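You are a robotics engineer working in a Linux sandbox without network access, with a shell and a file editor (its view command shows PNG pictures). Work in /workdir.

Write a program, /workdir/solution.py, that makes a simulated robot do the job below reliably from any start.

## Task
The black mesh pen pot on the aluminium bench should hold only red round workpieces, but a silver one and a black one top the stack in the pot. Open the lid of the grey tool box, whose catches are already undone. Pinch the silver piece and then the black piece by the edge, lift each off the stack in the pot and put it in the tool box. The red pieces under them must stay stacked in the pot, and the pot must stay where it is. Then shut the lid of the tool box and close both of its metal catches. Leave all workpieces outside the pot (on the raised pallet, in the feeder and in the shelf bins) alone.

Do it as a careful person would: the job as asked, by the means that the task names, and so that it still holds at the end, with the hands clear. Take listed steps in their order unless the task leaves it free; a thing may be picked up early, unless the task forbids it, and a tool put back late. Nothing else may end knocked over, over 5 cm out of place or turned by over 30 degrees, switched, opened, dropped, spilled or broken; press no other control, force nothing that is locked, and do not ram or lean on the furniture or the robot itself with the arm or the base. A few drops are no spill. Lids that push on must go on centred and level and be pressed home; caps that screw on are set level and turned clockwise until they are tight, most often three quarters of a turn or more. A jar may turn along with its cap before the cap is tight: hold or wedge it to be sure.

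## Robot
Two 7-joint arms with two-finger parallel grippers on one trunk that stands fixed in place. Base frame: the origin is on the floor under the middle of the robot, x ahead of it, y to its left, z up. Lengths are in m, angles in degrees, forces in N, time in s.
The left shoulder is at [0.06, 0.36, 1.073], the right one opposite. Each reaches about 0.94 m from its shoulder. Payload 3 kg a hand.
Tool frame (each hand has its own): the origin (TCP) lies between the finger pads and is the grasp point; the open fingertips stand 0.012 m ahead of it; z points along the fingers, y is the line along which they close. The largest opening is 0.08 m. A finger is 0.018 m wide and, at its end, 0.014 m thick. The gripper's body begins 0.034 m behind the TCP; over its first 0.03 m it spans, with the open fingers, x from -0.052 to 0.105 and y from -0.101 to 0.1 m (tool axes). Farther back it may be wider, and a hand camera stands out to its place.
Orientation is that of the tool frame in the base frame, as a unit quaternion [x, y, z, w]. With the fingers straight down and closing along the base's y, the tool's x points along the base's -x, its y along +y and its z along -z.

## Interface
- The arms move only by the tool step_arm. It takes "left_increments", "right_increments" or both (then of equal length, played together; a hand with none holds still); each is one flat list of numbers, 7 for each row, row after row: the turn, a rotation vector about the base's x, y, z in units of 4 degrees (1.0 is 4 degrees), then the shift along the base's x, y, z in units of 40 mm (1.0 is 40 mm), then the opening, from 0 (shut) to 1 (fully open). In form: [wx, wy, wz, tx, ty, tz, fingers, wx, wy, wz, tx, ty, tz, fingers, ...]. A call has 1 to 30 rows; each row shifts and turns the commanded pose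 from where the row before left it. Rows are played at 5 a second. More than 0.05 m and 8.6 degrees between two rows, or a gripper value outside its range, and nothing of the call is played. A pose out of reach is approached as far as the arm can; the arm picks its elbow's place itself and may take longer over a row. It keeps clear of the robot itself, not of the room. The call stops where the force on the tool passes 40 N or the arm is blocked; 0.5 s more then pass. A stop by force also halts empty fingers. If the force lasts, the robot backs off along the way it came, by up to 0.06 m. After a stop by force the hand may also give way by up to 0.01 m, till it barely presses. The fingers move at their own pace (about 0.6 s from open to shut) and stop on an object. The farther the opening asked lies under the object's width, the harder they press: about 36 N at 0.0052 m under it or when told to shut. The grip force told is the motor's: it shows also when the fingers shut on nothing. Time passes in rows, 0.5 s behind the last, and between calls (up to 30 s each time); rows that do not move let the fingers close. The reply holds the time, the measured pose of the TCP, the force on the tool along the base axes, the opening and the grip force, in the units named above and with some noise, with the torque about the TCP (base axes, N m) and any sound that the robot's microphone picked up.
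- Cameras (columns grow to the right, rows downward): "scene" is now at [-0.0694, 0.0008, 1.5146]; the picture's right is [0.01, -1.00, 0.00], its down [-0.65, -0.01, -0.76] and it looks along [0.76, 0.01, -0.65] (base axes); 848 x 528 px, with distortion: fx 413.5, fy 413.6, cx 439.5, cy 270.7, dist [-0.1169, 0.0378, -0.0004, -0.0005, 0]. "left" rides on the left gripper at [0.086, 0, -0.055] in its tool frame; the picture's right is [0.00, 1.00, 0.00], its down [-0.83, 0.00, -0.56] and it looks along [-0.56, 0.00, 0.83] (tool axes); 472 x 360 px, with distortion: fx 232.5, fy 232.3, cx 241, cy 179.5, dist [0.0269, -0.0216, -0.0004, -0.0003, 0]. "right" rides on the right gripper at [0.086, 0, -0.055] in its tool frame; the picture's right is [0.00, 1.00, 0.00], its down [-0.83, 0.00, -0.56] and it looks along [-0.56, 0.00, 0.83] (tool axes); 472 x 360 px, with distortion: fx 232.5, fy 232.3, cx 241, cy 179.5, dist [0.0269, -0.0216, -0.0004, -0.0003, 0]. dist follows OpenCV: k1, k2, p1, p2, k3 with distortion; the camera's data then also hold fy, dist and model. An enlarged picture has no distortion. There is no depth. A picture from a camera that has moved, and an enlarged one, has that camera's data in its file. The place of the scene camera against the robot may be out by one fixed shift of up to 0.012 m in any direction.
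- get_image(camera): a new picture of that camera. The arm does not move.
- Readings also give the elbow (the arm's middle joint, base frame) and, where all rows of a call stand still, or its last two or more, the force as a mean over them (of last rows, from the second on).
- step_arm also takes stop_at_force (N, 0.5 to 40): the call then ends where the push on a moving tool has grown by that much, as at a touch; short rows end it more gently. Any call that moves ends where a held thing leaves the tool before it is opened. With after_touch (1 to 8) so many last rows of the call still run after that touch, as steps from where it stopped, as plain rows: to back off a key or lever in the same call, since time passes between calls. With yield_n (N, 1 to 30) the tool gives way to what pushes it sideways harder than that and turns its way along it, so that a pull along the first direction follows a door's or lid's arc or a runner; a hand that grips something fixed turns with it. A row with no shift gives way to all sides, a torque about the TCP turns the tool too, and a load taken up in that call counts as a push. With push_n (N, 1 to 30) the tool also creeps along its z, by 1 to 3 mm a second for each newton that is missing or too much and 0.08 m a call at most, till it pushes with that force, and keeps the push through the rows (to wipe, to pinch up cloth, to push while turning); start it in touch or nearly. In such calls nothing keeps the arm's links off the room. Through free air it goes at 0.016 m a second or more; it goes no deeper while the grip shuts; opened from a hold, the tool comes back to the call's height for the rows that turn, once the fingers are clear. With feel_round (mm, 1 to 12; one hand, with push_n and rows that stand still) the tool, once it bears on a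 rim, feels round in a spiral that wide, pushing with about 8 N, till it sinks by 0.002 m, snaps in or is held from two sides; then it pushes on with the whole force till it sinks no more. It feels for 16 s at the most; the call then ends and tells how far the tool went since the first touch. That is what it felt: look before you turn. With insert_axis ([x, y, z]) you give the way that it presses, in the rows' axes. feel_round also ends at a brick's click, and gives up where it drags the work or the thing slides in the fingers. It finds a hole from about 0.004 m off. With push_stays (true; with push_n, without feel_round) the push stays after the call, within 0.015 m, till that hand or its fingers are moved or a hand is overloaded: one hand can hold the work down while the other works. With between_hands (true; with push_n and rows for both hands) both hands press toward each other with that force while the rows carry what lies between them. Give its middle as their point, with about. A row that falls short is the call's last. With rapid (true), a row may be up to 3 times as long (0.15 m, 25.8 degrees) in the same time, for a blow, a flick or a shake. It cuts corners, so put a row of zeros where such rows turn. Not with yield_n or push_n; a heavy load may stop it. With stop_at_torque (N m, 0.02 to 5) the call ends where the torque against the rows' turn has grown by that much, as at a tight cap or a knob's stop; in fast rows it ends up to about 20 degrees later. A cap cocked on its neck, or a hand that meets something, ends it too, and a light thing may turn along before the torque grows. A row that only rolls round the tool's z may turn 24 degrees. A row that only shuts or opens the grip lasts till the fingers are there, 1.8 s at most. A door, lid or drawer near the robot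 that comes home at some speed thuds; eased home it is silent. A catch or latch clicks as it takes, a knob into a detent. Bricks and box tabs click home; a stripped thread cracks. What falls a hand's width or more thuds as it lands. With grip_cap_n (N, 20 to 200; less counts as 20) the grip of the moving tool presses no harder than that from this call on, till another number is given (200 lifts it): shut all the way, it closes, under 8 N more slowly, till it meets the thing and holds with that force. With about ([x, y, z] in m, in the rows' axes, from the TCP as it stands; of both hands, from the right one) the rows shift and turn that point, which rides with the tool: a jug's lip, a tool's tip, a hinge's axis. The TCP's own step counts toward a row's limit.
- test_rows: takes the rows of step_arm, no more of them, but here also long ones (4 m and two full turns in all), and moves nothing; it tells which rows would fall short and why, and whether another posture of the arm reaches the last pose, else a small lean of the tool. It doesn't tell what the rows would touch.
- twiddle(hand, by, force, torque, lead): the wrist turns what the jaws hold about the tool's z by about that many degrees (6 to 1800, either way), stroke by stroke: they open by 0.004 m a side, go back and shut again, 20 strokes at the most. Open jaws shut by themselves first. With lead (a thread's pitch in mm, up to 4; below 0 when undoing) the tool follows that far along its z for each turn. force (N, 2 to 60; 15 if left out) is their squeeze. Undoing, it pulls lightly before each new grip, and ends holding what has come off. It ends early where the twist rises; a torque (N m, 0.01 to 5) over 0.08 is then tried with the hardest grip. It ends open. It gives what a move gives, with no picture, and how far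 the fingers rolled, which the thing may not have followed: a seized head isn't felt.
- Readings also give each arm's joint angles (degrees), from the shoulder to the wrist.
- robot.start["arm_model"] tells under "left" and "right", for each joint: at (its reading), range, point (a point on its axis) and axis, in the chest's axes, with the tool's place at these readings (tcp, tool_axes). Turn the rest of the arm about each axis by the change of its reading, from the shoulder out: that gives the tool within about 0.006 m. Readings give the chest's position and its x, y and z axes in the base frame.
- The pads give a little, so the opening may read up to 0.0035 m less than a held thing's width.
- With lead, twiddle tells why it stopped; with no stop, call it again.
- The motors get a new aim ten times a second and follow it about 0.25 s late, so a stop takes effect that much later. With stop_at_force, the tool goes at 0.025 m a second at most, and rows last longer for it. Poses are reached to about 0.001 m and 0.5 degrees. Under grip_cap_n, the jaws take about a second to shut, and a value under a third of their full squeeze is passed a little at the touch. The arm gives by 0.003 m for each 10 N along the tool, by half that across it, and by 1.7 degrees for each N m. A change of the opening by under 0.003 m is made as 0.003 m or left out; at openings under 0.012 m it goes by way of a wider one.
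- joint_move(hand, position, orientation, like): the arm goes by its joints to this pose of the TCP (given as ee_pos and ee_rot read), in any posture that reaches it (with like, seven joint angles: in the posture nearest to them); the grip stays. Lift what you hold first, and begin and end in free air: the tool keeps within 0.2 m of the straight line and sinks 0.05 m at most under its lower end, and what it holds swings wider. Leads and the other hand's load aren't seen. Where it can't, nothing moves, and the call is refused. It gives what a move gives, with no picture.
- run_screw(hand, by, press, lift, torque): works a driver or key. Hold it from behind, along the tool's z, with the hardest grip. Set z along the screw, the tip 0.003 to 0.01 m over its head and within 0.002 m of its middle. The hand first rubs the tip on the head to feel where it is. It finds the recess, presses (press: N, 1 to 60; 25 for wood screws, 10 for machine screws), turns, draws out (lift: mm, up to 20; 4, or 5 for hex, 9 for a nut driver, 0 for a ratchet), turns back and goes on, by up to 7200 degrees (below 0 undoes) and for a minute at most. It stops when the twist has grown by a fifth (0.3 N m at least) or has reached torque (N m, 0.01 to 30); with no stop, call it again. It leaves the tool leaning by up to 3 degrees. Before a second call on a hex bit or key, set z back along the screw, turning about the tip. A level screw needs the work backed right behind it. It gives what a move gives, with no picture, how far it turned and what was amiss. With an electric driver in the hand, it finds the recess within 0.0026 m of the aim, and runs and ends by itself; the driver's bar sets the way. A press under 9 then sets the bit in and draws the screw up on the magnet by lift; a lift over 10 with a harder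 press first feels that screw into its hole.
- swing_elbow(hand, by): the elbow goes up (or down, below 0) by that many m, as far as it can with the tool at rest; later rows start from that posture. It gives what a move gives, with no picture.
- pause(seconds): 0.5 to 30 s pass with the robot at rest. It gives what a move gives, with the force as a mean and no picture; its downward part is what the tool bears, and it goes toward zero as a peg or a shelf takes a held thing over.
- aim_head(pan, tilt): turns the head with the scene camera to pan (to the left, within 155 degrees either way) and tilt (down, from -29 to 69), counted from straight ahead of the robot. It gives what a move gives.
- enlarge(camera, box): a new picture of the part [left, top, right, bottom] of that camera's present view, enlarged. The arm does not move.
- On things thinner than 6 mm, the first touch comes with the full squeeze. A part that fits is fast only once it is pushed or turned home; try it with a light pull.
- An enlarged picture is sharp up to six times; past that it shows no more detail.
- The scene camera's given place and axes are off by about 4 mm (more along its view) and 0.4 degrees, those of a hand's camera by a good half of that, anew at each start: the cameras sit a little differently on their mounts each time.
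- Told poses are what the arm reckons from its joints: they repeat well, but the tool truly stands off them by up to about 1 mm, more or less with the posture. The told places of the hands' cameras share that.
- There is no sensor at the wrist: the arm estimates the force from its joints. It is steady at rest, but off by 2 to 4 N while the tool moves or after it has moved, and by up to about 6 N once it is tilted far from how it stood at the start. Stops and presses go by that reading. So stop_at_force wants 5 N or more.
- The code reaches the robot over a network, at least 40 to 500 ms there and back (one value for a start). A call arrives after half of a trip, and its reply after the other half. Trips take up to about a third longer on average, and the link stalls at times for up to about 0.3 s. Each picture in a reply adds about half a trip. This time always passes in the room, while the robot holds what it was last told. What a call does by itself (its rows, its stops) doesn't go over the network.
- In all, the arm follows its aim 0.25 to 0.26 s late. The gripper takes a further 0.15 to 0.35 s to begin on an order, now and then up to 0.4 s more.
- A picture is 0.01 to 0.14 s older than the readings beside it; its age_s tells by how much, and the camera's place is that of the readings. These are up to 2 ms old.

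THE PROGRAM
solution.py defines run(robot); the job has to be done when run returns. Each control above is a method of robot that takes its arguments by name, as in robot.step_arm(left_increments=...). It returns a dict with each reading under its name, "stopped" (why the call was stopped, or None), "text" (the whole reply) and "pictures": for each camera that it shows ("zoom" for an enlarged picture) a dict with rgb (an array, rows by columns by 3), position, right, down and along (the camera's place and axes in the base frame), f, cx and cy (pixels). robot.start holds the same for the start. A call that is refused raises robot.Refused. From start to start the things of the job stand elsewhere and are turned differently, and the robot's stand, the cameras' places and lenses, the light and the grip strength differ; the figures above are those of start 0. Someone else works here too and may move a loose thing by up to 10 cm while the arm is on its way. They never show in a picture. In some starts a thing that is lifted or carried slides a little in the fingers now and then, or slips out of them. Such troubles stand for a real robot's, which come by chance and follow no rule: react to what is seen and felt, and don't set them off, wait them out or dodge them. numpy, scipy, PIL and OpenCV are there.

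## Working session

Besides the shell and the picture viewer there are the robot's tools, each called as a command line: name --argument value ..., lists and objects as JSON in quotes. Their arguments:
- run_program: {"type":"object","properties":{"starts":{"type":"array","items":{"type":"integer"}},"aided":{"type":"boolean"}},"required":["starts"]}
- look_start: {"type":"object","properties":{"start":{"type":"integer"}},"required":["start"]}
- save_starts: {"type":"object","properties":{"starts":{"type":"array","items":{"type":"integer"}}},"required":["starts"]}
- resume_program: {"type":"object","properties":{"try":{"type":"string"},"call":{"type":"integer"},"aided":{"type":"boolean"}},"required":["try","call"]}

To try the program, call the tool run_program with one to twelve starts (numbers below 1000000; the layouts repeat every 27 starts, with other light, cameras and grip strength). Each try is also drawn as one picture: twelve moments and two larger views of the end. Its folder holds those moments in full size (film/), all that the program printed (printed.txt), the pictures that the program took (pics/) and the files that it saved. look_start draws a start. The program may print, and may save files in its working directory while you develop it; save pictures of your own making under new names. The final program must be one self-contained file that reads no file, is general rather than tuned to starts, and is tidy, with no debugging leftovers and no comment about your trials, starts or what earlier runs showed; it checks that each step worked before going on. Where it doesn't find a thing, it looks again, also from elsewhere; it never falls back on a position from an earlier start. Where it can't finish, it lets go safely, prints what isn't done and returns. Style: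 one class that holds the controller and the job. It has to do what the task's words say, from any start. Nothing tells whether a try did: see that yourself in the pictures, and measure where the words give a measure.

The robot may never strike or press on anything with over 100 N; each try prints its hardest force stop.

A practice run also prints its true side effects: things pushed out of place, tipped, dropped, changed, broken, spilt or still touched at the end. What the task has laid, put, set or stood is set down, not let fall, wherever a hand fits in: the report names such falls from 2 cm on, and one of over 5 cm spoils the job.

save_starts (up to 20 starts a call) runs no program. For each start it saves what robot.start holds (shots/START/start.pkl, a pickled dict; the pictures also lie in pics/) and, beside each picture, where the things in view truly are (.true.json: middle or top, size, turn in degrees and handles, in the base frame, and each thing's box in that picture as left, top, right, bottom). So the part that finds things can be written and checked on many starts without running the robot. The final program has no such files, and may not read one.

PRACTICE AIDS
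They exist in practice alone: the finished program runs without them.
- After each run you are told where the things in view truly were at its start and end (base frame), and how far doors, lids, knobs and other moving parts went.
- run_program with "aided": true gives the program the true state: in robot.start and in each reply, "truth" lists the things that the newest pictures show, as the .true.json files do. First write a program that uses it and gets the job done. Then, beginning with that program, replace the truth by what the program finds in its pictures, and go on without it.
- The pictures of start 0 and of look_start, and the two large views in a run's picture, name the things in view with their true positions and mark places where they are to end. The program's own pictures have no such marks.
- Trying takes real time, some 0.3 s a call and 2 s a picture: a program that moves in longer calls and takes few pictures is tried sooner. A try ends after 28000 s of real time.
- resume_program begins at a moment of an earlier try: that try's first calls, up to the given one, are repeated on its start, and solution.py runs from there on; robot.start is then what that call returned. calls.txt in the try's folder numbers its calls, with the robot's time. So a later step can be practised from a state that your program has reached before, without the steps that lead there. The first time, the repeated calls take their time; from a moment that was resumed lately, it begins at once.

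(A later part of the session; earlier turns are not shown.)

run_program --starts '[138,150,151,2012,3057,4410,5233,6871,7345,8090,9119,10452]'

```text
start 138: the program ran to its end; ended at 297 s after 180 calls; force stops 0; side effects: none; picture: runs/030_start138/film.png
truly, at the start (base frame, m): tool box lid middle [0.629, -0.106, 0.946], turned to -0.0 degrees (shut 0.0, open 105.0); round workpiece middle [0.877, 0.057, 0.897], turned -135.0 degrees; tool box middle [0.628, -0.104, 0.841], turned -47.0 degrees; round workpiece middle [0.877, 0.057, 0.874], turned -135.0 degrees; tool box left catch middle [0.624, 0.066, 0.861], turned to 100.0 degrees (shut 0.0, open 100.0); tool box right catch middle [0.459, -0.086, 0.861], turned to 100.0 degrees (shut 0.0, open 100.0); round workpiece middle [0.877, 0.057, 0.852], turned -135.0 degrees
truly, at the end (base frame, m): tool box lid middle [0.63, -0.111, 0.946], turned to -0.0 degrees (shut 0.0, open 105.0); round workpiece middle [0.578, -0.098, 0.795], turned -147.0 degrees; tool box middle [0.629, -0.109, 0.841], turned -48.0 degrees; round workpiece middle [0.6, -0.191, 0.795], turned -154.0 degrees; tool box left catch middle [0.64, 0.045, 0.901], turned to 0.0 degrees (shut 0.0, open 100.0); tool box right catch middle [0.474, -0.106, 0.901], turned to 0.0 degrees (shut 0.0, open 100.0)
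truly, parts that move: tool box lid turns from 0 (shut) to 105 (open) degrees: -0 at the start, -0 to 105 on the way, -0 at the end; tool box left catch turns from 0 (shut) to 100 (open) degrees: 100 at the start, -0 to 100 on the way, 0 at the end; tool box right catch turns from 0 (shut) to 100 (open) degrees: 100 at the start, -0 to 100 on the way, 0 at the end; main switch turns from 0 (shut) to 90 (open) degrees: 0 at the start, 0 to 0 on the way, 0 at the end; FEED key slides from 0 (shut) to 2 (open) mm: -0 at the start, -0 to -0 on the way, -0 at the end; TEST key slides from 0 (shut) to 2 (open) mm: -0 at the start, -0 to -0 on the way, -0 at the end; emergency stop button slides from 0 (shut) to 6 (open) mm: 0 at the start, 0 to 0 on the way, 0 at the end; top bench drawer unit drawer slides from 0 (shut) to 455 (open) mm: 0 at the start, 0 to 0 on the way, 0 at the end
While trying to put the silver piece in the box: the piece slipped from the fingers.
While trying to put the black piece in the box: the fingers missed the black piece.
The job is done.

start 150: the program ran to its end; ended at 236 s after 130 calls; force stops 0; side effects: none; picture: runs/030_start150/film.png
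truly, at the start (base frame, m): tool box lid middle [0.581, -0.008, 0.946], turned to -0.0 degrees (shut 0.0, open 105.0); round workpiece middle [0.53, 0.26, 0.897], turned -90.0 degrees; tool box middle [0.582, -0.009, 0.841], turned 133.0 degrees; round workpiece middle [0.53, 0.26, 0.874], turned -90.0 degrees; tool box left catch middle [0.588, -0.179, 0.861], turned to 100.0 degrees (shut 0.0, open 100.0); tool box right catch middle [0.751, -0.025, 0.861], turned to 100.0 degrees (shut 0.0, open 100.0); round workpiece middle [0.53, 0.26, 0.852], turned -90.0 degrees
truly, at the end (base frame, m): tool box lid middle [0.576, -0.007, 0.946], turned to -0.0 degrees (shut 0.0, open 105.0); round workpiece middle [0.6, 0.076, 0.795], turned 83.0 degrees; tool box middle [0.577, -0.008, 0.841], turned 133.0 degrees; round workpiece middle [0.527, 0.0, 0.795], turned 82.0 degrees; tool box left catch middle [0.568, -0.163, 0.901], turned to 0.0 degrees (shut 0.0, open 100.0); tool box right catch middle [0.732, -0.011, 0.901], turned to 0.0 degrees (shut 0.0, open 100.0); round workpiece middle [0.53, 0.26, 0.852], turned -90.0 degrees
truly, parts that move: tool box lid turns from 0 (shut) to 105 (open) degrees: -0 at the start, -0 to 105 on the way, -0 at the end; tool box left catch turns from 0 (shut) to 100 (open) degrees: 100 at the start, -0 to 100 on the way, 0 at the end; tool box right catch turns from 0 (shut) to 100 (open) degrees: 100 at the start, -0 to 100 on the way, 0 at the end; emergency stop button slides from 0 (shut) to 6 (open) mm: 0 at the start, 0 to 0 on the way, 0 at the end; TEST key slides from 0 (shut) to 2 (open) mm: -0 at the start, -0 to -0 on the way, -0 at the end; FEED key slides from 0 (shut) to 2 (open) mm: -0 at the start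, -0 to -0 on the way, -0 at the end; main switch turns from 0 (shut) to 90 (open) degrees: 0 at the start, 0 to 0 on the way, 0 at the end; feeder pusher slides from 0 (shut) to 75 (open) mm: 0 at the start, 0 to 0 on the way, 0 at the end
The job is done.

start 151: the program ran to its end; ended at 203 s after 119 calls; force stops 0; side effects: none; picture: runs/030_start151/film.png
truly, at the start (base frame, m): tool box lid middle [0.475, -0.123, 0.946], turned to -0.0 degrees (shut 0.0, open 105.0); round workpiece middle [0.48, 0.21, 0.897], turned -90.0 degrees; tool box middle [0.476, -0.124, 0.841], turned 149.0 degrees; round workpiece middle [0.48, 0.21, 0.874], turned -90.0 degrees; tool box left catch middle [0.529, -0.286, 0.861], turned to 100.0 degrees (shut 0.0, open 100.0); tool box right catch middle [0.644, -0.093, 0.861], turned to 100.0 degrees (shut 0.0, open 100.0); round workpiece middle [0.48, 0.21, 0.852], turned -90.0 degrees
truly, at the end (base frame, m): tool box lid middle [0.47, -0.124, 0.946], turned to -0.0 degrees (shut 0.0, open 105.0); round workpiece middle [0.475, -0.039, 0.795], turned 178.0 degrees; tool box middle [0.471, -0.125, 0.841], turned 149.0 degrees; round workpiece middle [0.522, -0.071, 0.795], turned 124.0 degrees; tool box left catch middle [0.505, -0.276, 0.901], turned to 0.0 degrees (shut 0.0, open 100.0); tool box right catch middle [0.621, -0.084, 0.901], turned to 0.0 degrees (shut 0.0, open 100.0); round workpiece middle [0.48, 0.209, 0.852], turned -90.0 degrees
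truly, parts that move: tool box lid turns from 0 (shut) to 105 (open) degrees: -0 at the start, -0 to 105 on the way, -0 at the end; tool box left catch turns from 0 (shut) to 100 (open) degrees: 100 at the start, -0 to 100 on the way, 0 at the end; tool box right catch turns from 0 (shut) to 100 (open) degrees: 100 at the start, -0 to 100 on the way, 0 at the end; emergency stop button slides from 0 (shut) to 6 (open) mm: 0 at the start, 0 to 0 on the way, 0 at the end; TEST key slides from 0 (shut) to 2 (open) mm: -0 at the start, -0 to -0 on the way, -0 at the end; FEED key slides from 0 (shut) to 2 (open) mm: -0 at the start, -0 to -0 on the way, -0 at the end; main switch turns from 0 (shut) to 90 (open) degrees: 0 at the start, 0 to 0 on the way, 0 at the end; feeder pusher slides from 0 (shut) to 75 (open) mm: 0 at the start, 0 to 0 on the way, 0 at the end
The job is done.

start 2012: the program ran to its end; ended at 192 s after 122 calls; force stops 0; side effects: none; picture: runs/030_start2012/film.png
truly, at the start (base frame, m): tool box lid middle [0.48, -0.176, 0.946], turned to -0.0 degrees (shut 0.0, open 105.0); round workpiece middle [0.48, 0.16, 0.897], turned -90.0 degrees; tool box middle [0.478, -0.177, 0.841], turned 23.0 degrees; round workpiece middle [0.48, 0.16, 0.874], turned -90.0 degrees; tool box left catch middle [0.317, -0.123, 0.861], turned to 100.0 degrees (shut 0.0, open 100.0); tool box right catch middle [0.404, -0.33, 0.861], turned to 100.0 degrees (shut 0.0, open 100.0); round workpiece middle [0.48, 0.16, 0.852], turned -90.0 degrees
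truly, at the end (base frame, m): tool box lid middle [0.486, -0.173, 0.946], turned to -0.0 degrees (shut 0.0, open 105.0); tool box middle [0.484, -0.173, 0.841], turned 23.0 degrees; tool box left catch middle [0.341, -0.113, 0.901], turned to 0.0 degrees (shut 0.0, open 100.0); tool box right catch middle [0.43, -0.319, 0.901], turned to 0.0 degrees (shut 0.0, open 100.0); round workpiece middle [0.48, 0.16, 0.852], turned -90.0 degrees
truly, parts that move: tool box lid turns from 0 (shut) to 105 (open) degrees: -0 at the start, -0 to 105 on the way, -0 at the end; tool box left catch turns from 0 (shut) to 100 (open) degrees: 100 at the start, -0 to 100 on the way, 0 at the end; tool box right catch turns from 0 (shut) to 100 (open) degrees: 100 at the start, -0 to 100 on the way, 0 at the end; main switch turns from 0 (shut) to 90 (open) degrees: 0 at the start, 0 to 0 on the way, 0 at the end; FEED key slides from 0 (shut) to 2 (open) mm: -0 at the start, -0 to -0 on the way, -0 at the end; TEST key slides from 0 (shut) to 2 (open) mm: -0 at the start, -0 to -0 on the way, -0 at the end; emergency stop button slides from 0 (shut) to 6 (open) mm: 0 at the start, 0 to 0 on the way, 0 at the end; top bench drawer unit drawer slides from 0 (shut) to 455 (open) mm: 0 at the start, 0 to 0 on the way, 0 at the end
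The job is done.

start 3057: the program ran to its end; ended at 127 s after 74 calls; force stops 0; side effects: none; picture: runs/030_start3057/film.png
truly, at the start (base frame, m): tool box lid middle [0.5, -0.043, 0.946], turned to -0.0 degrees (shut 0.0, open 105.0); round workpiece middle [0.48, 0.21, 0.897], turned -90.0 degrees; tool box middle [0.5, -0.041, 0.841], turned -93.0 degrees; round workpiece middle [0.48, 0.21, 0.874], turned -90.0 degrees; tool box left catch middle [0.619, 0.081, 0.861], turned to 100.0 degrees (shut 0.0, open 100.0); tool box right catch middle [0.395, 0.093, 0.861], turned to 100.0 degrees (shut 0.0, open 100.0); round workpiece middle [0.48, 0.21, 0.852], turned -90.0 degrees
truly, at the end (base frame, m): tool box lid middle [0.5, -0.043, 0.946], turned to -0.0 degrees (shut 0.0, open 105.0); round workpiece middle [0.48, 0.21, 0.897], turned -90.0 degrees; tool box middle [0.5, -0.041, 0.841], turned -93.0 degrees; round workpiece middle [0.48, 0.21, 0.874], turned -90.0 degrees; tool box left catch middle [0.619, 0.081, 0.861], turned to 100.0 degrees (shut 0.0, open 100.0); tool box right catch middle [0.395, 0.093, 0.861], turned to 100.0 degrees (shut 0.0, open 100.0); round workpiece middle [0.48, 0.21, 0.852], turned -90.0 degrees
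truly, parts that move: tool box lid turns from 0 (shut) to 105 (open) degrees: -0 at the start, -0 to -0 on the way, -0 at the end; tool box left catch turns from 0 (shut) to 100 (open) degrees: 100 at the start, 100 to 100 on the way, 100 at the end; tool box right catch turns from 0 (shut) to 100 (open) degrees: 100 at the start, 100 to 100 on the way, 100 at the end; TEST key slides from 0 (shut) to 2 (open) mm: -0 at the start, -0 to -0 on the way, -0 at the end; emergency stop button slides from 0 (shut) to 6 (open) mm: 0 at the start, 0 to 0 on the way, 0 at the end; FEED key slides from 0 (shut) to 2 (open) mm: -0 at the start, -0 to -0 on the way, -0 at the end; main switch turns from 0 (shut) to 90 (open) degrees: 0 at the start, 0 to 0 on the way, 0 at the end; top bench drawer unit drawer slides from 0 (shut) to 455 (open) mm: 0 at the start, 0 to 0 on the way, 0 at the end
While trying to open the lid: the fingers missed the tab of the lid.
While trying to open the lid: the fingers missed the tab of the lid.
While trying to open the lid: the fingers missed the tab of the lid.
While trying to open the lid: the fingers missed the tab of the lid.
Not done: open the lid; put the silver piece in the box; put the black piece in the box; shut the lid; close the left catch; close the right catch.

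start 4410: the program ran to its end; ended at 197 s after 119 calls; force stops 0; side effects: none; picture: runs/030_start4410/film.png
truly, at the start (base frame, m): tool box lid middle [0.588, -0.069, 0.946], turned to -0.0 degrees (shut 0.0, open 105.0); round workpiece middle [0.58, 0.21, 0.897], turned -90.0 degrees; tool box middle [0.588, -0.067, 0.841], turned -107.0 degrees; round workpiece middle [0.58, 0.21, 0.874], turned -90.0 degrees; tool box left catch middle [0.732, 0.023, 0.861], turned to 100.0 degrees (shut 0.0, open 100.0); tool box right catch middle [0.518, 0.088, 0.861], turned to 100.0 degrees (shut 0.0, open 100.0); round workpiece middle [0.58, 0.21, 0.852], turned -90.0 degrees; round workpiece middle [0.58, 0.21, 0.829], turned -90.0 degrees
truly, at the end (base frame, m): tool box lid middle [0.586, -0.073, 0.946], turned to -0.0 degrees (shut 0.0, open 105.0); tool box middle [0.587, -0.071, 0.841], turned -107.0 degrees; tool box right catch middle [0.51, 0.064, 0.901], turned to 0.0 degrees (shut 0.0, open 100.0); round workpiece middle [0.58, 0.21, 0.852], turned -90.0 degrees
truly, parts that move: tool box lid turns from 0 (shut) to 105 (open) degrees: -0 at the start, -0 to 105 on the way, -0 at the end; tool box left catch turns from 0 (shut) to 100 (open) degrees: 100 at the start, -0 to 100 on the way, 0 at the end; tool box right catch turns from 0 (shut) to 100 (open) degrees: 100 at the start, -0 to 100 on the way, 0 at the end; main switch turns from 0 (shut) to 90 (open) degrees: 0 at the start, 0 to 0 on the way, 0 at the end; top bench drawer unit drawer slides from 0 (shut) to 455 (open) mm: 0 at the start, 0 to 0 on the way, 0 at the end; FEED key slides from 0 (shut) to 2 (open) mm: -0 at the start, -0 to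 -0 on the way, -0 at the end; TEST key slides from 0 (shut) to 2 (open) mm: -0 at the start, -0 to -0 on the way, -0 at the end; emergency stop button slides from 0 (shut) to 6 (open) mm: 0 at the start, 0 to 0 on the way, 0 at the end
The job is done.

start 5233: the program ran to its end; ended at 225 s after 120 calls; force stops 0; side effects: none; picture: runs/030_start5233/film.png
truly, at the start (base frame, m): tool box lid middle [0.598, -0.162, 0.946], turned to -0.0 degrees (shut 0.0, open 105.0); round workpiece middle [0.58, 0.16, 0.897], turned -90.0 degrees; tool box middle [0.598, -0.164, 0.841], turned 73.0 degrees; round workpiece middle [0.58, 0.16, 0.874], turned -90.0 degrees; tool box left catch middle [0.454, -0.255, 0.861], turned to 100.0 degrees (shut 0.0, open 100.0); tool box right catch middle [0.669, -0.319, 0.861], turned to 100.0 degrees (shut 0.0, open 100.0); round workpiece middle [0.58, 0.16, 0.852], turned -90.0 degrees
truly, at the end (base frame, m): tool box lid middle [0.601, -0.158, 0.946], turned to -0.0 degrees (shut 0.0, open 105.0); round workpiece middle [0.52, -0.172, 0.795], turned -77.0 degrees; tool box middle [0.601, -0.159, 0.841], turned 73.0 degrees; round workpiece middle [0.587, -0.112, 0.795], turned 63.0 degrees; tool box left catch middle [0.463, -0.23, 0.901], turned to 0.0 degrees (shut 0.0, open 100.0); tool box right catch middle [0.678, -0.294, 0.901], turned to 0.0 degrees (shut 0.0, open 100.0); round workpiece middle [0.58, 0.16, 0.852], turned -90.0 degrees
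truly, parts that move: tool box lid turns from 0 (shut) to 105 (open) degrees: -0 at the start, -0 to 105 on the way, -0 at the end; tool box left catch turns from 0 (shut) to 100 (open) degrees: 100 at the start, -0 to 100 on the way, 0 at the end; tool box right catch turns from 0 (shut) to 100 (open) degrees: 100 at the start, -0 to 100 on the way, 0 at the end; emergency stop button slides from 0 (shut) to 6 (open) mm: 0 at the start, 0 to 0 on the way, 0 at the end; TEST key slides from 0 (shut) to 2 (open) mm: -0 at the start, -0 to -0 on the way, -0 at the end; main switch turns from 0 (shut) to 90 (open) degrees: 0 at the start, 0 to 0 on the way, 0 at the end; clip handle turns from -1 (shut) to 23 (open) degrees: -1.1 at the start, -1.1 to -1.1 on the way, -1.1 at the end; top bench drawer unit drawer slides from 0 (shut) to 455 (open) mm: 0 at the start, 0 to 0 on the way, 0 at the end
The job is done.

start 6871: the program ran to its end; ended at 241 s after 132 calls; force stops 0; side effects: none; picture: runs/030_start6871/film.png
truly, at the start (base frame, m): tool box lid middle [0.59, -0.231, 0.946], turned to -0.0 degrees (shut 0.0, open 105.0); round workpiece middle [0.53, 0.21, 0.897], turned -90.0 degrees; tool box middle [0.59, -0.229, 0.841], turned -85.0 degrees; round workpiece middle [0.53, 0.21, 0.874], turned -90.0 degrees; tool box left catch middle [0.69, -0.091, 0.861], turned to 100.0 degrees (shut 0.0, open 100.0); tool box right catch middle [0.466, -0.112, 0.861], turned to 100.0 degrees (shut 0.0, open 100.0); round workpiece middle [0.53, 0.21, 0.852], turned -90.0 degrees
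truly, at the end (base frame, m): tool box lid middle [0.586, -0.235, 0.946], turned to -0.0 degrees (shut 0.0, open 105.0); tool box middle [0.586, -0.233, 0.841], turned -84.0 degrees; round workpiece middle [0.663, -0.265, 0.795], turned -131.0 degrees; tool box left catch middle [0.687, -0.115, 0.901], turned to 0.0 degrees (shut 0.0, open 100.0); tool box right catch middle [0.464, -0.137, 0.901], turned to 0.0 degrees (shut 0.0, open 100.0); round workpiece middle [0.53, 0.21, 0.852], turned -90.0 degrees
truly, parts that move: tool box lid turns from 0 (shut) to 105 (open) degrees: -0 at the start, -0 to 105 on the way, -0 at the end; tool box left catch turns from 0 (shut) to 100 (open) degrees: 100 at the start, -0 to 100 on the way, 0 at the end; tool box right catch turns from 0 (shut) to 100 (open) degrees: 100 at the start, -0 to 100 on the way, 0 at the end; main switch turns from 0 (shut) to 90 (open) degrees: 0 at the start, 0 to 0 on the way, 0 at the end; top bench drawer unit drawer slides from 0 (shut) to 455 (open) mm: 0 at the start, 0 to 0 on the way, 0 at the end; emergency stop button slides from 0 (shut) to 6 (open) mm: 0 at the start, 0 to 0 on the way, 0 at the end; feeder pusher slides from 0 (shut) to 75 (open) mm: 0 at the start, 0 to 0 on the way, 0 at the end; TEST key slides from 0 (shut) to 2 (open) mm: -0 at the start, -0 to -0 on the way, -0 at the end
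While trying to put the silver piece in the box: the piece slipped from the fingers.
The job is done.

start 7345: the program ran to its end; ended at 210 s after 116 calls; force stops 0; side effects: none; picture: runs/030_start7345/film.png
truly, at the start (base frame, m): tool box lid middle [0.432, -0.124, 0.946], turned to -0.0 degrees (shut 0.0, open 105.0); round workpiece middle [0.48, 0.21, 0.897], turned -90.0 degrees; tool box middle [0.43, -0.125, 0.841], turned 7.0 degrees; round workpiece middle [0.48, 0.21, 0.874], turned -90.0 degrees; tool box left catch middle [0.289, -0.03, 0.861], turned to 100.0 degrees (shut 0.0, open 100.0); tool box right catch middle [0.317, -0.252, 0.861], turned to 100.0 degrees (shut 0.0, open 100.0); round workpiece middle [0.48, 0.21, 0.852], turned -90.0 degrees
truly, at the end (base frame, m): tool box lid middle [0.436, -0.124, 0.946], turned to -0.0 degrees (shut 0.0, open 105.0); tool box middle [0.435, -0.125, 0.841], turned 7.0 degrees; tool box left catch middle [0.315, -0.026, 0.901], turned to 0.0 degrees (shut 0.0, open 100.0); tool box right catch middle [0.341, -0.249, 0.901], turned to 0.0 degrees (shut 0.0, open 100.0); round workpiece middle [0.48, 0.21, 0.852], turned -90.0 degrees
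truly, parts that move: tool box lid turns from 0 (shut) to 105 (open) degrees: -0 at the start, -0 to 105 on the way, -0 at the end; tool box left catch turns from 0 (shut) to 100 (open) degrees: 100 at the start, -0 to 100 on the way, 0 at the end; tool box right catch turns from 0 (shut) to 100 (open) degrees: 100 at the start, -0 to 100 on the way, 0 at the end; main switch turns from 0 (shut) to 90 (open) degrees: 0 at the start, 0 to 0 on the way, 0 at the end; FEED key slides from 0 (shut) to 2 (open) mm: -0 at the start, -0 to -0 on the way, -0 at the end; TEST key slides from 0 (shut) to 2 (open) mm: -0 at the start, -0 to -0 on the way, -0 at the end; emergency stop button slides from 0 (shut) to 6 (open) mm: 0 at the start, 0 to 0 on the way, 0 at the end; top bench drawer unit drawer slides from 0 (shut) to 455 (open) mm: 0 at the start, 0 to 0 on the way, 0 at the end
The job is done.

start 8090: the program ran to its end; ended at 216 s after 135 calls; force stops 0; side effects: none; picture: runs/030_start8090/film.png
truly, at the start (base frame, m): tool box lid middle [0.572, -0.183, 0.946], turned to -0.0 degrees (shut 0.0, open 105.0); round workpiece middle [0.53, 0.21, 0.897], turned -90.0 degrees; tool box middle [0.573, -0.181, 0.841], turned -100.0 degrees; round workpiece middle [0.53, 0.21, 0.874], turned -90.0 degrees; tool box left catch middle [0.705, -0.075, 0.861], turned to 100.0 degrees (shut 0.0, open 100.0); tool box right catch middle [0.485, -0.035, 0.861], turned to 100.0 degrees (shut 0.0, open 100.0); round workpiece middle [0.53, 0.21, 0.852], turned -90.0 degrees; round workpiece middle [0.53, 0.21, 0.829], turned -90.0 degrees; pen pot middle [0.53, 0.21, 0.829], turned -90.0 degrees; round workpiece middle [0.53, 0.21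, 0.807], turned -90.0 degrees
truly, at the end (base frame, m): tool box lid middle [0.569, -0.189, 0.946], turned to -0.0 degrees (shut 0.0, open 105.0); tool box middle [0.57, -0.187, 0.841], turned -99.0 degrees; tool box left catch middle [0.698, -0.099, 0.901], turned to 0.0 degrees (shut 0.0, open 100.0); tool box right catch middle [0.477, -0.062, 0.901], turned to 0.0 degrees (shut 0.0, open 100.0); round workpiece middle [0.53, 0.21, 0.852], turned -90.0 degrees
truly, parts that move: tool box lid turns from 0 (shut) to 105 (open) degrees: -0 at the start, -0 to 105 on the way, -0 at the end; tool box left catch turns from 0 (shut) to 100 (open) degrees: 100 at the start, -0 to 100 on the way, 0 at the end; tool box right catch turns from 0 (shut) to 100 (open) degrees: 100 at the start, -0 to 100 on the way, 0 at the end; emergency stop button slides from 0 (shut) to 6 (open) mm: 0 at the start, 0 to 0 on the way, 0 at the end; main switch turns from 0 (shut) to 90 (open) degrees: 0 at the start, 0 to 0 on the way, 0 at the end; top bench drawer unit drawer slides from 0 (shut) to 455 (open) mm: 0 at the start, 0 to 0 on the way, 0 at the end; FEED key slides from 0 (shut) to 2 (open) mm: -0 at the start, -0 to -0 on the way, -0 at the end; TEST key slides from 0 (shut) to 2 (open) mm: -0 at the start, -0 to -0 on the way, -0 at the end
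While trying to put the black piece in the box: the piece slipped from the fingers.
The job is done.

start 9119: the program ran to its end; ended at 227 s after 129 calls; force stops 0; side effects: none; picture: runs/030_start9119/film.png
truly, at the start (base frame, m): tool box lid middle [0.585, -0.17, 0.946], turned to -0.0 degrees (shut 0.0, open 105.0); round workpiece middle [0.806, 0.127, 0.897], turned -135.0 degrees; tool box middle [0.583, -0.17, 0.841], turned -17.0 degrees; round workpiece middle [0.806, 0.127, 0.874], turned -135.0 degrees; tool box left catch middle [0.493, -0.026, 0.861], turned to 100.0 degrees (shut 0.0, open 100.0); tool box right catch middle [0.428, -0.24, 0.861], turned to 100.0 degrees (shut 0.0, open 100.0); round workpiece middle [0.806, 0.127, 0.852], turned -135.0 degrees; emergency stop button middle [0.712, -0.455, 0.859], slid to 0.0 (shut 0.0, open 0.006)
truly, at the end (base frame, m): tool box lid middle [0.591, -0.173, 0.946], turned to -0.0 degrees (shut 0.0, open 105.0); tool box middle [0.589, -0.173, 0.841], turned -17.0 degrees; tool box left catch middle [0.518, -0.035, 0.901], turned to 0.0 degrees (shut 0.0, open 100.0); tool box right catch middle [0.454, -0.249, 0.901], turned to 0.0 degrees (shut 0.0, open 100.0); round workpiece middle [0.806, 0.127, 0.852], turned -135.0 degrees
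truly, parts that move: tool box lid turns from 0 (shut) to 105 (open) degrees: -0 at the start, -0 to 105 on the way, -0 at the end; tool box left catch turns from 0 (shut) to 100 (open) degrees: 100 at the start, -0 to 100 on the way, 0 at the end; tool box right catch turns from 0 (shut) to 100 (open) degrees: 100 at the start, -0 to 100 on the way, 0 at the end; emergency stop button slides from 0 (shut) to 6 (open) mm: 0 at the start, 0 to 0 on the way, 0 at the end; TEST key slides from 0 (shut) to 2 (open) mm: -0 at the start, -0 to -0 on the way, -0 at the end; FEED key slides from 0 (shut) to 2 (open) mm: -0 at the start, -0 to -0 on the way, -0 at the end; feeder pusher slides from 0 (shut) to 75 (open) mm: 0 at the start, 0 to 0 on the way, 0 at the end; top bench drawer unit drawer slides from 0 (shut) to 455 (open) mm: 0 at the start, 0 to 0 on the way, 0 at the end
The job is done.

start 10452: the program ran to its end; ended at 194 s after 120 calls; force stops 0; side effects: none; picture: runs/030_start10452/film.png
truly, at the start (base frame, m): tool box lid middle [0.629, -0.106, 0.946], turned to -0.0 degrees (shut 0.0, open 105.0); round workpiece middle [0.877, 0.057, 0.897], turned -135.0 degrees; tool box middle [0.628, -0.104, 0.841], turned -47.0 degrees; round workpiece middle [0.877, 0.057, 0.874], turned -135.0 degrees; tool box left catch middle [0.624, 0.066, 0.861], turned to 100.0 degrees (shut 0.0, open 100.0); tool box right catch middle [0.459, -0.086, 0.861], turned to 100.0 degrees (shut 0.0, open 100.0); round workpiece middle [0.877, 0.057, 0.852], turned -135.0 degrees
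truly, at the end (base frame, m): tool box lid middle [0.633, -0.105, 0.946], turned to -0.0 degrees (shut 0.0, open 105.0); round workpiece middle [0.551, -0.124, 0.795], turned 17.0 degrees; tool box middle [0.632, -0.104, 0.841], turned -48.0 degrees; round workpiece middle [0.647, -0.068, 0.795], turned -162.0 degrees; tool box left catch middle [0.642, 0.051, 0.901], turned to 0.0 degrees (shut 0.0, open 100.0); tool box right catch middle [0.477, -0.1, 0.901], turned to 0.0 degrees (shut 0.0, open 100.0)
truly, parts that move: tool box lid turns from 0 (shut) to 105 (open) degrees: -0 at the start, -0 to 105 on the way, -0 at the end; tool box left catch turns from 0 (shut) to 100 (open) degrees: 100 at the start, -0 to 100 on the way, 0 at the end; tool box right catch turns from 0 (shut) to 100 (open) degrees: 100 at the start, -0 to 100 on the way, 0 at the end; main switch turns from 0 (shut) to 90 (open) degrees: 0 at the start, 0 to 0 on the way, 0 at the end; FEED key slides from 0 (shut) to 2 (open) mm: -0 at the start, -0 to -0 on the way, -0 at the end; TEST key slides from 0 (shut) to 2 (open) mm: -0 at the start, -0 to -0 on the way, -0 at the end; emergency stop button slides from 0 (shut) to 6 (open) mm: 0 at the start, 0 to 0 on the way, 0 at the end; top bench drawer unit drawer slides from 0 (shut) to 455 (open) mm: 0 at the start, 0 to 0 on the way, 0 at the end
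The job is done.
```

```bash
cd /workdir; ls; ls runs | tail -20; wc -l src/* solution.py
```

```text
build.sh
creep.py
dev_tail.py
devbase.py
drop_tail.py
ed.py
evalbox.py
fing.py
grip_tail.py
grip_tail2.py
job.py
lg.sh
linefit.py
marg.py
meas.py
mont.py
moved_tail.py
p1.txt
p2.txt
pan.py
percdev.py
pics
plandev.py
potmove.py
putback_tail.py
replay.py
runs
shots
show.py
solution.py
src
src_v1
src_v2
start0
summ.py
survdev.py
t1.py
t2.py
t3.py
t4.py
t5.py
t6.py
t7.py
t8.py
v
026_start135
027_start122
027_start123
027_start124
027_start133
028_start133
029_start124
029_start133
030_start10452
030_start138
030_start150
030_start151
030_start2012
030_start3057
030_start4410
030_start5233
030_start6871
030_start7345
030_start8090
030_start9119
   120 src/00_head.py
    29 src/10_init.py
   155 src/20_scene.py
   223 src/30_see.py
   249 src/40_arm.py
   128 src/50_routes.py
    96 src/60_move.py
   273 src/70_look.py
   179 src/80_job.py
  1452 solution.py
  2904 total
```

```bash
cd /workdir; cat src/00_head* src/10_init* src/20_scene*
```

```text
"""Move the silver and the black workpiece from the pen pot into the tool box.

The program keeps one estimate of the scene (box, lid, pot, bench height and the mounting errors
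of the cameras) and updates it by fitting the outlines of the things to every picture.  Each step
is chosen from many ways to do it, by the reach of the arms and their distance from all things.

Box frame: origin on the bench under the box's middle, u from the catches to the hinge, v along
the hinge, z up.  Lengths are in metres and angles in degrees.
"""
import itertools
from types import SimpleNamespace as Record

import cv2
import numpy as np
from scipy.sparse.csgraph import dijkstra
from scipy.spatial.transform import Rotation

HANDS = ('left', 'right')
EX, EY, EZ = np.eye(3)

# The bench, and how high the other things near the job stand on it.
BENCH_HEIGHT, CLUTTER_HEIGHT = 0.78, 0.07
WORK_MIDDLE, WORK_REACH = (0.6, 0.0), 0.45

# Tool box.
HALF_U, HALF_V, RIM, WALL = 0.0987, 0.1993, 0.123, 0.003
LID_FOOT, LID_TOP, LID_OPEN = 0.124, 0.177, 105.0
HINGE = np.array([0.104, 0.0, 0.124])
TAB = np.array([-0.1055, 0.0, 0.1295])
TAB_WIDTH = 0.070
LID_KNOBS = ((-0.1088, 0, TAB_WIDTH / 2), (-0.1075, 0.112, 0.018), (-0.1075, -0.112, 0.018))
HANDLE_TOP = 0.209
CATCH_PIVOT = np.array([-0.1026, 0.112, 0.092])
CATCH_OPEN, CATCH_LENGTH, CATCH_HALF, CATCH_FACE, CATCH_LIP = 100.0, 0.047, 0.019, 0.0075, 0.0125

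# Control box with the colour tester and the feeder, from the foot of its green key.
GREEN_KEY, BLUE_KEY, STOP_COLLAR = np.array([(0, 0, 0.058), (0, -0.041, 0.058), (0.005, -0.093, 0.056)])
PANEL_BLOCKS = [((-0.065, -0.14, 0), (0.07, 0.22, 0.063)), ((-0.025, -0.07, 0), (0.035, 0.08, 0.07)),
                ((-0.02, 0.035, 0), (0.035, 0.08, 0.085)), ((-0.025, -0.12, 0), (0.03, -0.066, 0.105)),
                ((0.07, -0.14, 0), (0.21, 0.34, 0.08)), ((0.125, 0.125, 0), (0.2, 0.2, 0.215))]

# Pen pot and workpieces; the stack stands on an eraser.
POT_RADIUS, POT_HEIGHT, WIRE = 0.040, 0.098, 0.0018
PIECE_RADIUS, PIECE_HEIGHT, STACK_FOOT = 0.020, 0.0225, 0.0155
STACK = ('red', 'red', 'red', 'black', 'silver')
TO_MOVE = ('silver', 'black')
RED_TINT, SILVER_LEVEL = 0.12, 75
SLANTS = (0, 18, 36, 54, 72, 90)

# Gripper, in the tool frame.
FULL_WIDTH, EMPTY_WIDTH, FINGER_PLAY = 0.080, 0.006, 0.016
LENS, LENS_AXIS = np.array([(0.086, 0, -0.055), (-0.56, 0, 0.83)])
FINGERTIP = np.array([0.009, 0.014, 0.012])
FINGER_EDGES = (((0.0088, 0.0093, -0.005), (0.0088, 0.0091, 0.011), EY),
                ((0.008, 0.0074, -0.006), (-0.008, 0.0074, -0.006), EY),
                ((0.0088, 0.001, 0.0098), (0.0088, 0.008, 0.0098), EZ),
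                ((-0.0088, 0.001, -0.005), (-0.0088, 0.007, -0.005), -EZ))
DOWN = np.diag([-1.0, 1.0, -1.0])
HAND_BALLS = np.array(
    [(0, y, z, r) for y in np.linspace(-0.08, 0.08, 8) for z, r in ((-0.057, 0.023), (-0.085, 0.026))]
    + [(x, y, -0.044, 0.011) for x in (-0.011, 0.011) for y in np.linspace(-0.092, 0.092, 11)]
    + [(0, y, z, 0.018) for y in (-0.088, 0.088) for z in (-0.07, -0.105)]
    + [(-0.038, y, z, 0.016) for y in (-0.007, 0.007) for z in (-0.052, -0.069)]
    + [(0.088, 0, -0.064, 0.023), (0.062, 0, -0.079, 0.013), (0.04, 0, -0.088, 0.013)]
    + [(x, y * side, -0.128, r) for x, y, r in ((-0.03, 0.03, 0.033), (-0.048, 0.052, 0.027)) for side in (-1, 1)]
    + [(0, 0, -0.125, 0.047), (0, 0, -0.16, 0.047), (0, 0, -0.2, 0.055), (0, 0, -0.245, 0.055)])
HAND_HULL = np.array([(0, -0.06, -0.075, 0.055), (0, 0.06, -0.075, 0.055), (0, 0, -0.01, 0.05),
                      (0.08, 0, -0.07, 0.035), (0, 0, -0.14, 0.07), (0, 0, -0.23, 0.06)])

# Trunk and arms.
MAST_BALLS = np.array([(-0.12, 0, z, 0.09) for z in np.arange(0.8, 1.6, 0.12)])
REST_POINT = np.array([0.33, 0.46, 1.30])
ELBOW_STRETCHED = 36.0
MOST_TRIES, MOST_REPEATS = 10, 4
ROW_TIME, ROW_SHIFT, ROW_TURN, MOST_ROWS = 0.2, 0.04, 4.0, 30

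# Places in the estimate: box x, y, yaw; lid angle; catch angles; bench height; pot x, y; middle and axis
# of the piece in question; control box x, y, yaw; shift and turn of each camera and of a single view.
BOX, LID, CATCHES, BENCH = [0, 1, 2], 3, [4, 5], 6
POT, PIECE, PANEL = [7, 8], list(range(9, 15)), [15, 16, 17]
CAMERA = {name: list(range(18 + 6 * i, 24 + 6 * i)) for i, name in enumerate(('scene', *HANDS))}
VIEW = list(range(36, 42))


def turn(axis, degrees):
    """Rotation matrices about unit axes; broadcasts over leading dimensions."""
    angle = np.radians(np.asarray(degrees, float))[..., None, None]
    cross = np.cross(np.eye(3), np.asarray(axis, float)[..., None, :])
    return np.eye(3) + np.sin(angle) * cross + (1 - np.cos(angle)) * (cross @ cross)


def turn_between(start, end):
    """Rotation vectors (radians) that carry one orientation into the other."""
    change = end @ np.swapaxes(start, -1, -2)
    return Rotation.from_matrix(change.reshape(-1, 3, 3)).as_rotvec().reshape(change.shape[:-1])


def length(vectors):
    return np.sqrt((np.asarray(vectors) ** 2).sum(-1))


def unit(vectors):
    return vectors / np.maximum(length(vectors), 1e-9)[..., None]


def apply(matrices, vectors):
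    return (matrices @ np.asarray(vectors, float)[..., None])[..., 0]


def place_balls(shape, point, axes):
    """Balls (x, y, z, radius) that are given in the tool frame, at one or many tool poses."""
    centres = shape[:, :3] @ np.swapaxes(axes, -1, -2) + point[..., None, :]
    return np.concatenate([centres, np.broadcast_to(shape[:, 3:], centres.shape[:-1] + (1,))], -1)


def shortfall(value, enough):
    """A cost that grows from 0 to 1 as a value falls from enough to nothing."""
    return np.maximum(1 - value / enough, 0) ** 2


class Job:
    """The controller of both arms, and the job that it does."""

    class Trouble(Exception):
        """A step did not go as planned."""

    def __init__(self, robot):
        self.robot = robot
        self.reading = robot.start
        self.arms = {hand: self.read_arm(hand) for hand in HANDS}
        self.way_out = dict.fromkeys(HANDS)
        self.opening = dict.fromkeys(HANDS, FULL_WIDTH)
        self.held = dict.fromkeys(HANDS)
        self.state = np.zeros(VIEW[-1] + 1)
        self.spread = np.eye(len(self.state)) * 1e-8
        self.state[BENCH] = BENCH_HEIGHT
        self.state[CATCHES] = CATCH_OPEN
        self.loosen([BENCH], 0.001)
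        self.loosen(CAMERA['scene'], [0.007] * 3 + [0.4] * 3)
        for hand in HANDS:
            self.loosen(CAMERA[hand], [0.002, 0.002, 0.003] + [0.25] * 3)
        self.box_found = self.pot_found = self.panel_found = False
        self.stacked = len(STACK)
        self.stowed = {}
        self.tidy_shots = self.plan = self.taken = self.fell_at = None
        self.failed_plans = []
        self.clicked = False
        self.rest = {hand: self.rest_posture(hand) for hand in HANDS}

    # ------------------------------------------------------------------ the scene's geometry

    def frame(self, part, state=None, angle=None):
        """Orientation and origin of a part in the base frame, at its estimated or a given angle."""
        state = self.state if state is None else state
        if part == 'pot':
            return np.eye(3), np.append(state[POT], state[BENCH])
        if part == 'piece':
            middle, axis = state[PIECE[:3]], unit(state[PIECE[3:]])
            across = unit(np.cross(axis, (1, 0.3, -1.6)))
            return np.column_stack([across, np.cross(axis, across), axis]), middle
        x, y, yaw = state[PANEL if part == 'panel' else BOX]
        axes, origin = turn(EZ, yaw), np.array([x, y, state[BENCH]])
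        if part == 'lid':
            swing = turn(EY, state[LID] if angle is None else angle)
            return axes @ swing, origin + apply(axes, HINGE - apply(swing, HINGE))
        if part in CATCHES:
            return axes @ turn(-EY, state[part]), origin + axes @ self.catch_pivot(part)
        return axes, origin

    @staticmethod
    def catch_pivot(catch):
        return CATCH_PIVOT * [1, 1 if catch == CATCHES[0] else -1, 1]

    def locate(self, part, points, state=None, angle=None):
        """Points given in a part's frame, in the base frame."""
        axes, origin = self.frame(part, state, angle)
        return apply(axes, points) + origin

    def in_box(self, points):
        """Whether points lie in or over the box."""
        axes, origin = self.frame('body')
        return (np.abs((points - origin) @ axes)[..., :2] < [HALF_U, HALF_V]).all(-1)

    def on_pot(self, point):
        return length(point - self.locate('pot', POT_HEIGHT * EZ)) < POT_RADIUS + 0.015

    @staticmethod
    def solids():
        """The tool box as blocks: {part: [(low corner, high corner), ...]}."""
        u, v = HALF_U, HALF_V

        def walls(low, high):
            return [((-u, -v, low), (WALL - u, v, high)), ((u - WALL, -v, low), (u, v, high)),
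                    ((-u, -v, low), (u, WALL - v, high)), ((-u, v - WALL, low), (u, v, high))]
        roof = [((-u, -v, LID_TOP - WALL), (u, v, LID_TOP))]
        knobs = [((front, at - half, LID_FOOT), (-u, at + half, LID_FOOT + 0.011)) for front, at, half in LID_KNOBS]
        handle = [((-0.006, -0.082, LID_TOP), (0.006, 0.082, HANDLE_TOP))]
        catch = [((-CATCH_FACE, -CATCH_HALF, 0), (0.002 - CATCH_FACE, CATCH_HALF, CATCH_LENGTH)),
                 ((-CATCH_LIP, -CATCH_HALF, CATCH_LENGTH - 0.002), (0, CATCH_HALF, CATCH_LENGTH))]
        return {'body': walls(0, RIM), 'lid': walls(LID_FOOT, LID_TOP) + roof + knobs + handle,
                CATCHES[0]: catch, CATCHES[1]: catch}

    @staticmethod
    def line(part, start, end, bright=(0, 0, 0), spacing=0.012):
        """Marks along a straight edge; `bright` points to its brighter side, where that is known."""
        start, end = np.array(start, float), np.array(end, float)
        count = max(3, int(length(end - start) / spacing))
        points = start + ((np.arange(count) + 1) / (count + 1))[:, None] * (end - start)
        return Record(part=part, points=points, along=np.tile(unit(end - start), (count, 1)),
                      bright=np.tile(np.array(bright, float), (count, 1)))

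    @staticmethod
    def ring(part, radius, height, outward=0.0, upward=0.0):
        """Marks round a level circle, brighter `outward` and `upward` where that is known."""
        spokes = apply(turn(EZ, np.arange(0, 360, 10)), EX)
        return Record(part=part, points=radius * spokes + height * EZ, along=np.cross(EZ, spokes),
                      bright=outward * spokes + upward * EZ)

    def rectangle(self, part, inset, height, outward=0.0, upward=0.0):
        corners = np.array([(-1, -1, 0), (1, -1, 0), (1, 1, 0), (-1, 1, 0)]) * [HALF_U - inset, HALF_V - inset, 0]
        return [self.line(part, a + height * EZ, b + height * EZ, outward * unit(a + b) + upward * EZ)
                for a, b in zip(corners, np.roll(corners, -1, axis=0))]

    def shell_marks(self):
        """The edges of the box's body and lid; shut, they have a dark seam between them."""
        marks = self.rectangle('body', 0, 0.0005, upward=-1) + self.rectangle('lid', -0.0005, LID_TOP)
        if self.state[LID] < 2:
            marks += self.rectangle('body', 0, RIM + 0.001, upward=1)
        else:
            marks += self.rectangle('body', 0.0018, RIM, outward=1) + self.rectangle('lid', 0.0004, LID_FOOT)
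        for u, v in itertools.product((-HALF_U, HALF_U), (-HALF_V, HALF_V)):
            marks += [self.line('body', (u, v, 0), (u, v, RIM)), self.line('lid', (u, v, LID_FOOT), (u, v, LID_TOP))]
        return marks

    def catch_marks(self, catch):
        marks = [self.line(catch, (-CATCH_FACE, v, 0.004), (-CATCH_FACE, v, CATCH_LENGTH), spacing=0.004)
                 for v in (-CATCH_HALF, CATCH_HALF)]
        return marks + [self.line(catch, (u, -CATCH_HALF, z), (u, CATCH_HALF, z), spacing=0.005)
                        for u, z in ((0, CATCH_LENGTH), (-CATCH_FACE, CATCH_LENGTH))]

    def front_marks(self, shot):
        """The tab and the knobs on the lid, and the catches."""
        marks, low, top = [], LID_FOOT + 0.0015, LID_FOOT + 0.0098
        for front, middle, half in LID_KNOBS:
            marks.append(self.line('lid', (front, middle - half, low), (front, middle + half, low), spacing=0.006))
            for v in (middle - half, middle + half):
                marks += [self.line('lid', (front, v, LID_FOOT), (front, v, top)),
                          self.line('lid', (front, v, top), (-HALF_U, v, top))]
        return marks + self.catch_marks(CATCHES[0]) + self.catch_marks(CATCHES[1])

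    def box_marks(self, shot):
        return self.shell_marks() + self.front_marks(shot)

    @staticmethod
    def only(mark, kept):
        return Record(part=mark.part, points=mark.points[kept], along=mark.along[kept], bright=mark.bright[kept])

    def pot_marks(self, shot):
        """The near half of the pot's foot, and both sides of its wire rim."""
        eye = shot.eye - self.frame('pot')[1]
        foot = self.ring('pot', POT_RADIUS, 0.001, outward=1)
        marks = [self.only(foot, foot.bright @ unit(eye * [1, 1, 0]) > -0.1)]
        for side in (-1, 1):
            rim = self.ring('pot', POT_RADIUS - WIRE, POT_HEIGHT - WIRE)
            rim.bright = side * unit(np.cross(rim.along, eye - rim.points))
            rim.points = rim.points + WIRE * rim.bright
            marks.append(rim)
        return marks

    def piece_marks(self, shot):
        """The edges of a piece that face a camera."""
        axes, middle = self.frame('piece')
        eye = (shot.eye - middle) @ axes
        marks = []
        for end in (-0.5, 0.5):
            rim = self.ring('piece', PIECE_RADIUS - 0.0002, 0.99 * end * PIECE_HEIGHT)
            face_seen = 2 * end * unit(eye)[2] > 0.15
            marks.append(self.only(rim, face_seen | (rim.points[:, :2] @ eye[:2] > PIECE_RADIUS ** 2)))
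        if length(eye[:2]) > 0.25 * abs(eye[2]) + PIECE_RADIUS:
            grazing, half = np.degrees(np.arccos(PIECE_RADIUS / length(eye[:2]))), PIECE_HEIGHT / 2 * EZ
            for edge in PIECE_RADIUS * apply(turn(EZ, [-grazing, grazing]), unit(eye * [1, 1, 0])):
                marks.append(self.line('piece', edge - half, edge + half, spacing=0.003))
        return marks

    def plain_marks(self, shot):
        """Rings on the faces of a piece that are turned to a camera, along which it should see no edge."""
        axes, middle = self.frame('piece')
        eye = (shot.eye - middle) @ axes
        marks = [self.ring('piece', radius, np.copysign(PIECE_HEIGHT / 2, eye[2]))
                 for radius in (0.005, 0.012) if abs(unit(eye)[2]) > 0.45]
        for height in (-0.005, 0, 0.005):
            band = self.ring('piece', PIECE_RADIUS, height)
            marks.append(self.only(band, (unit(eye - band.points) * band.points).sum(-1) > 0.4 * PIECE_RADIUS))
        return marks

    def finger_marks(self, shot):
        """The edges of the fingertips, which tie a hand's camera to its tool."""
        marks = []
        for side in (-1, 1):
            for start, end, bright in FINGER_EDGES:
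                ends = (np.array([start, end]) + shot.width / 2 * EY) * [1, side, 1]
                marks.append(self.line('tool', *ends, np.multiply(bright, [1, side, 1]), spacing=0.0015))
        return marks
```

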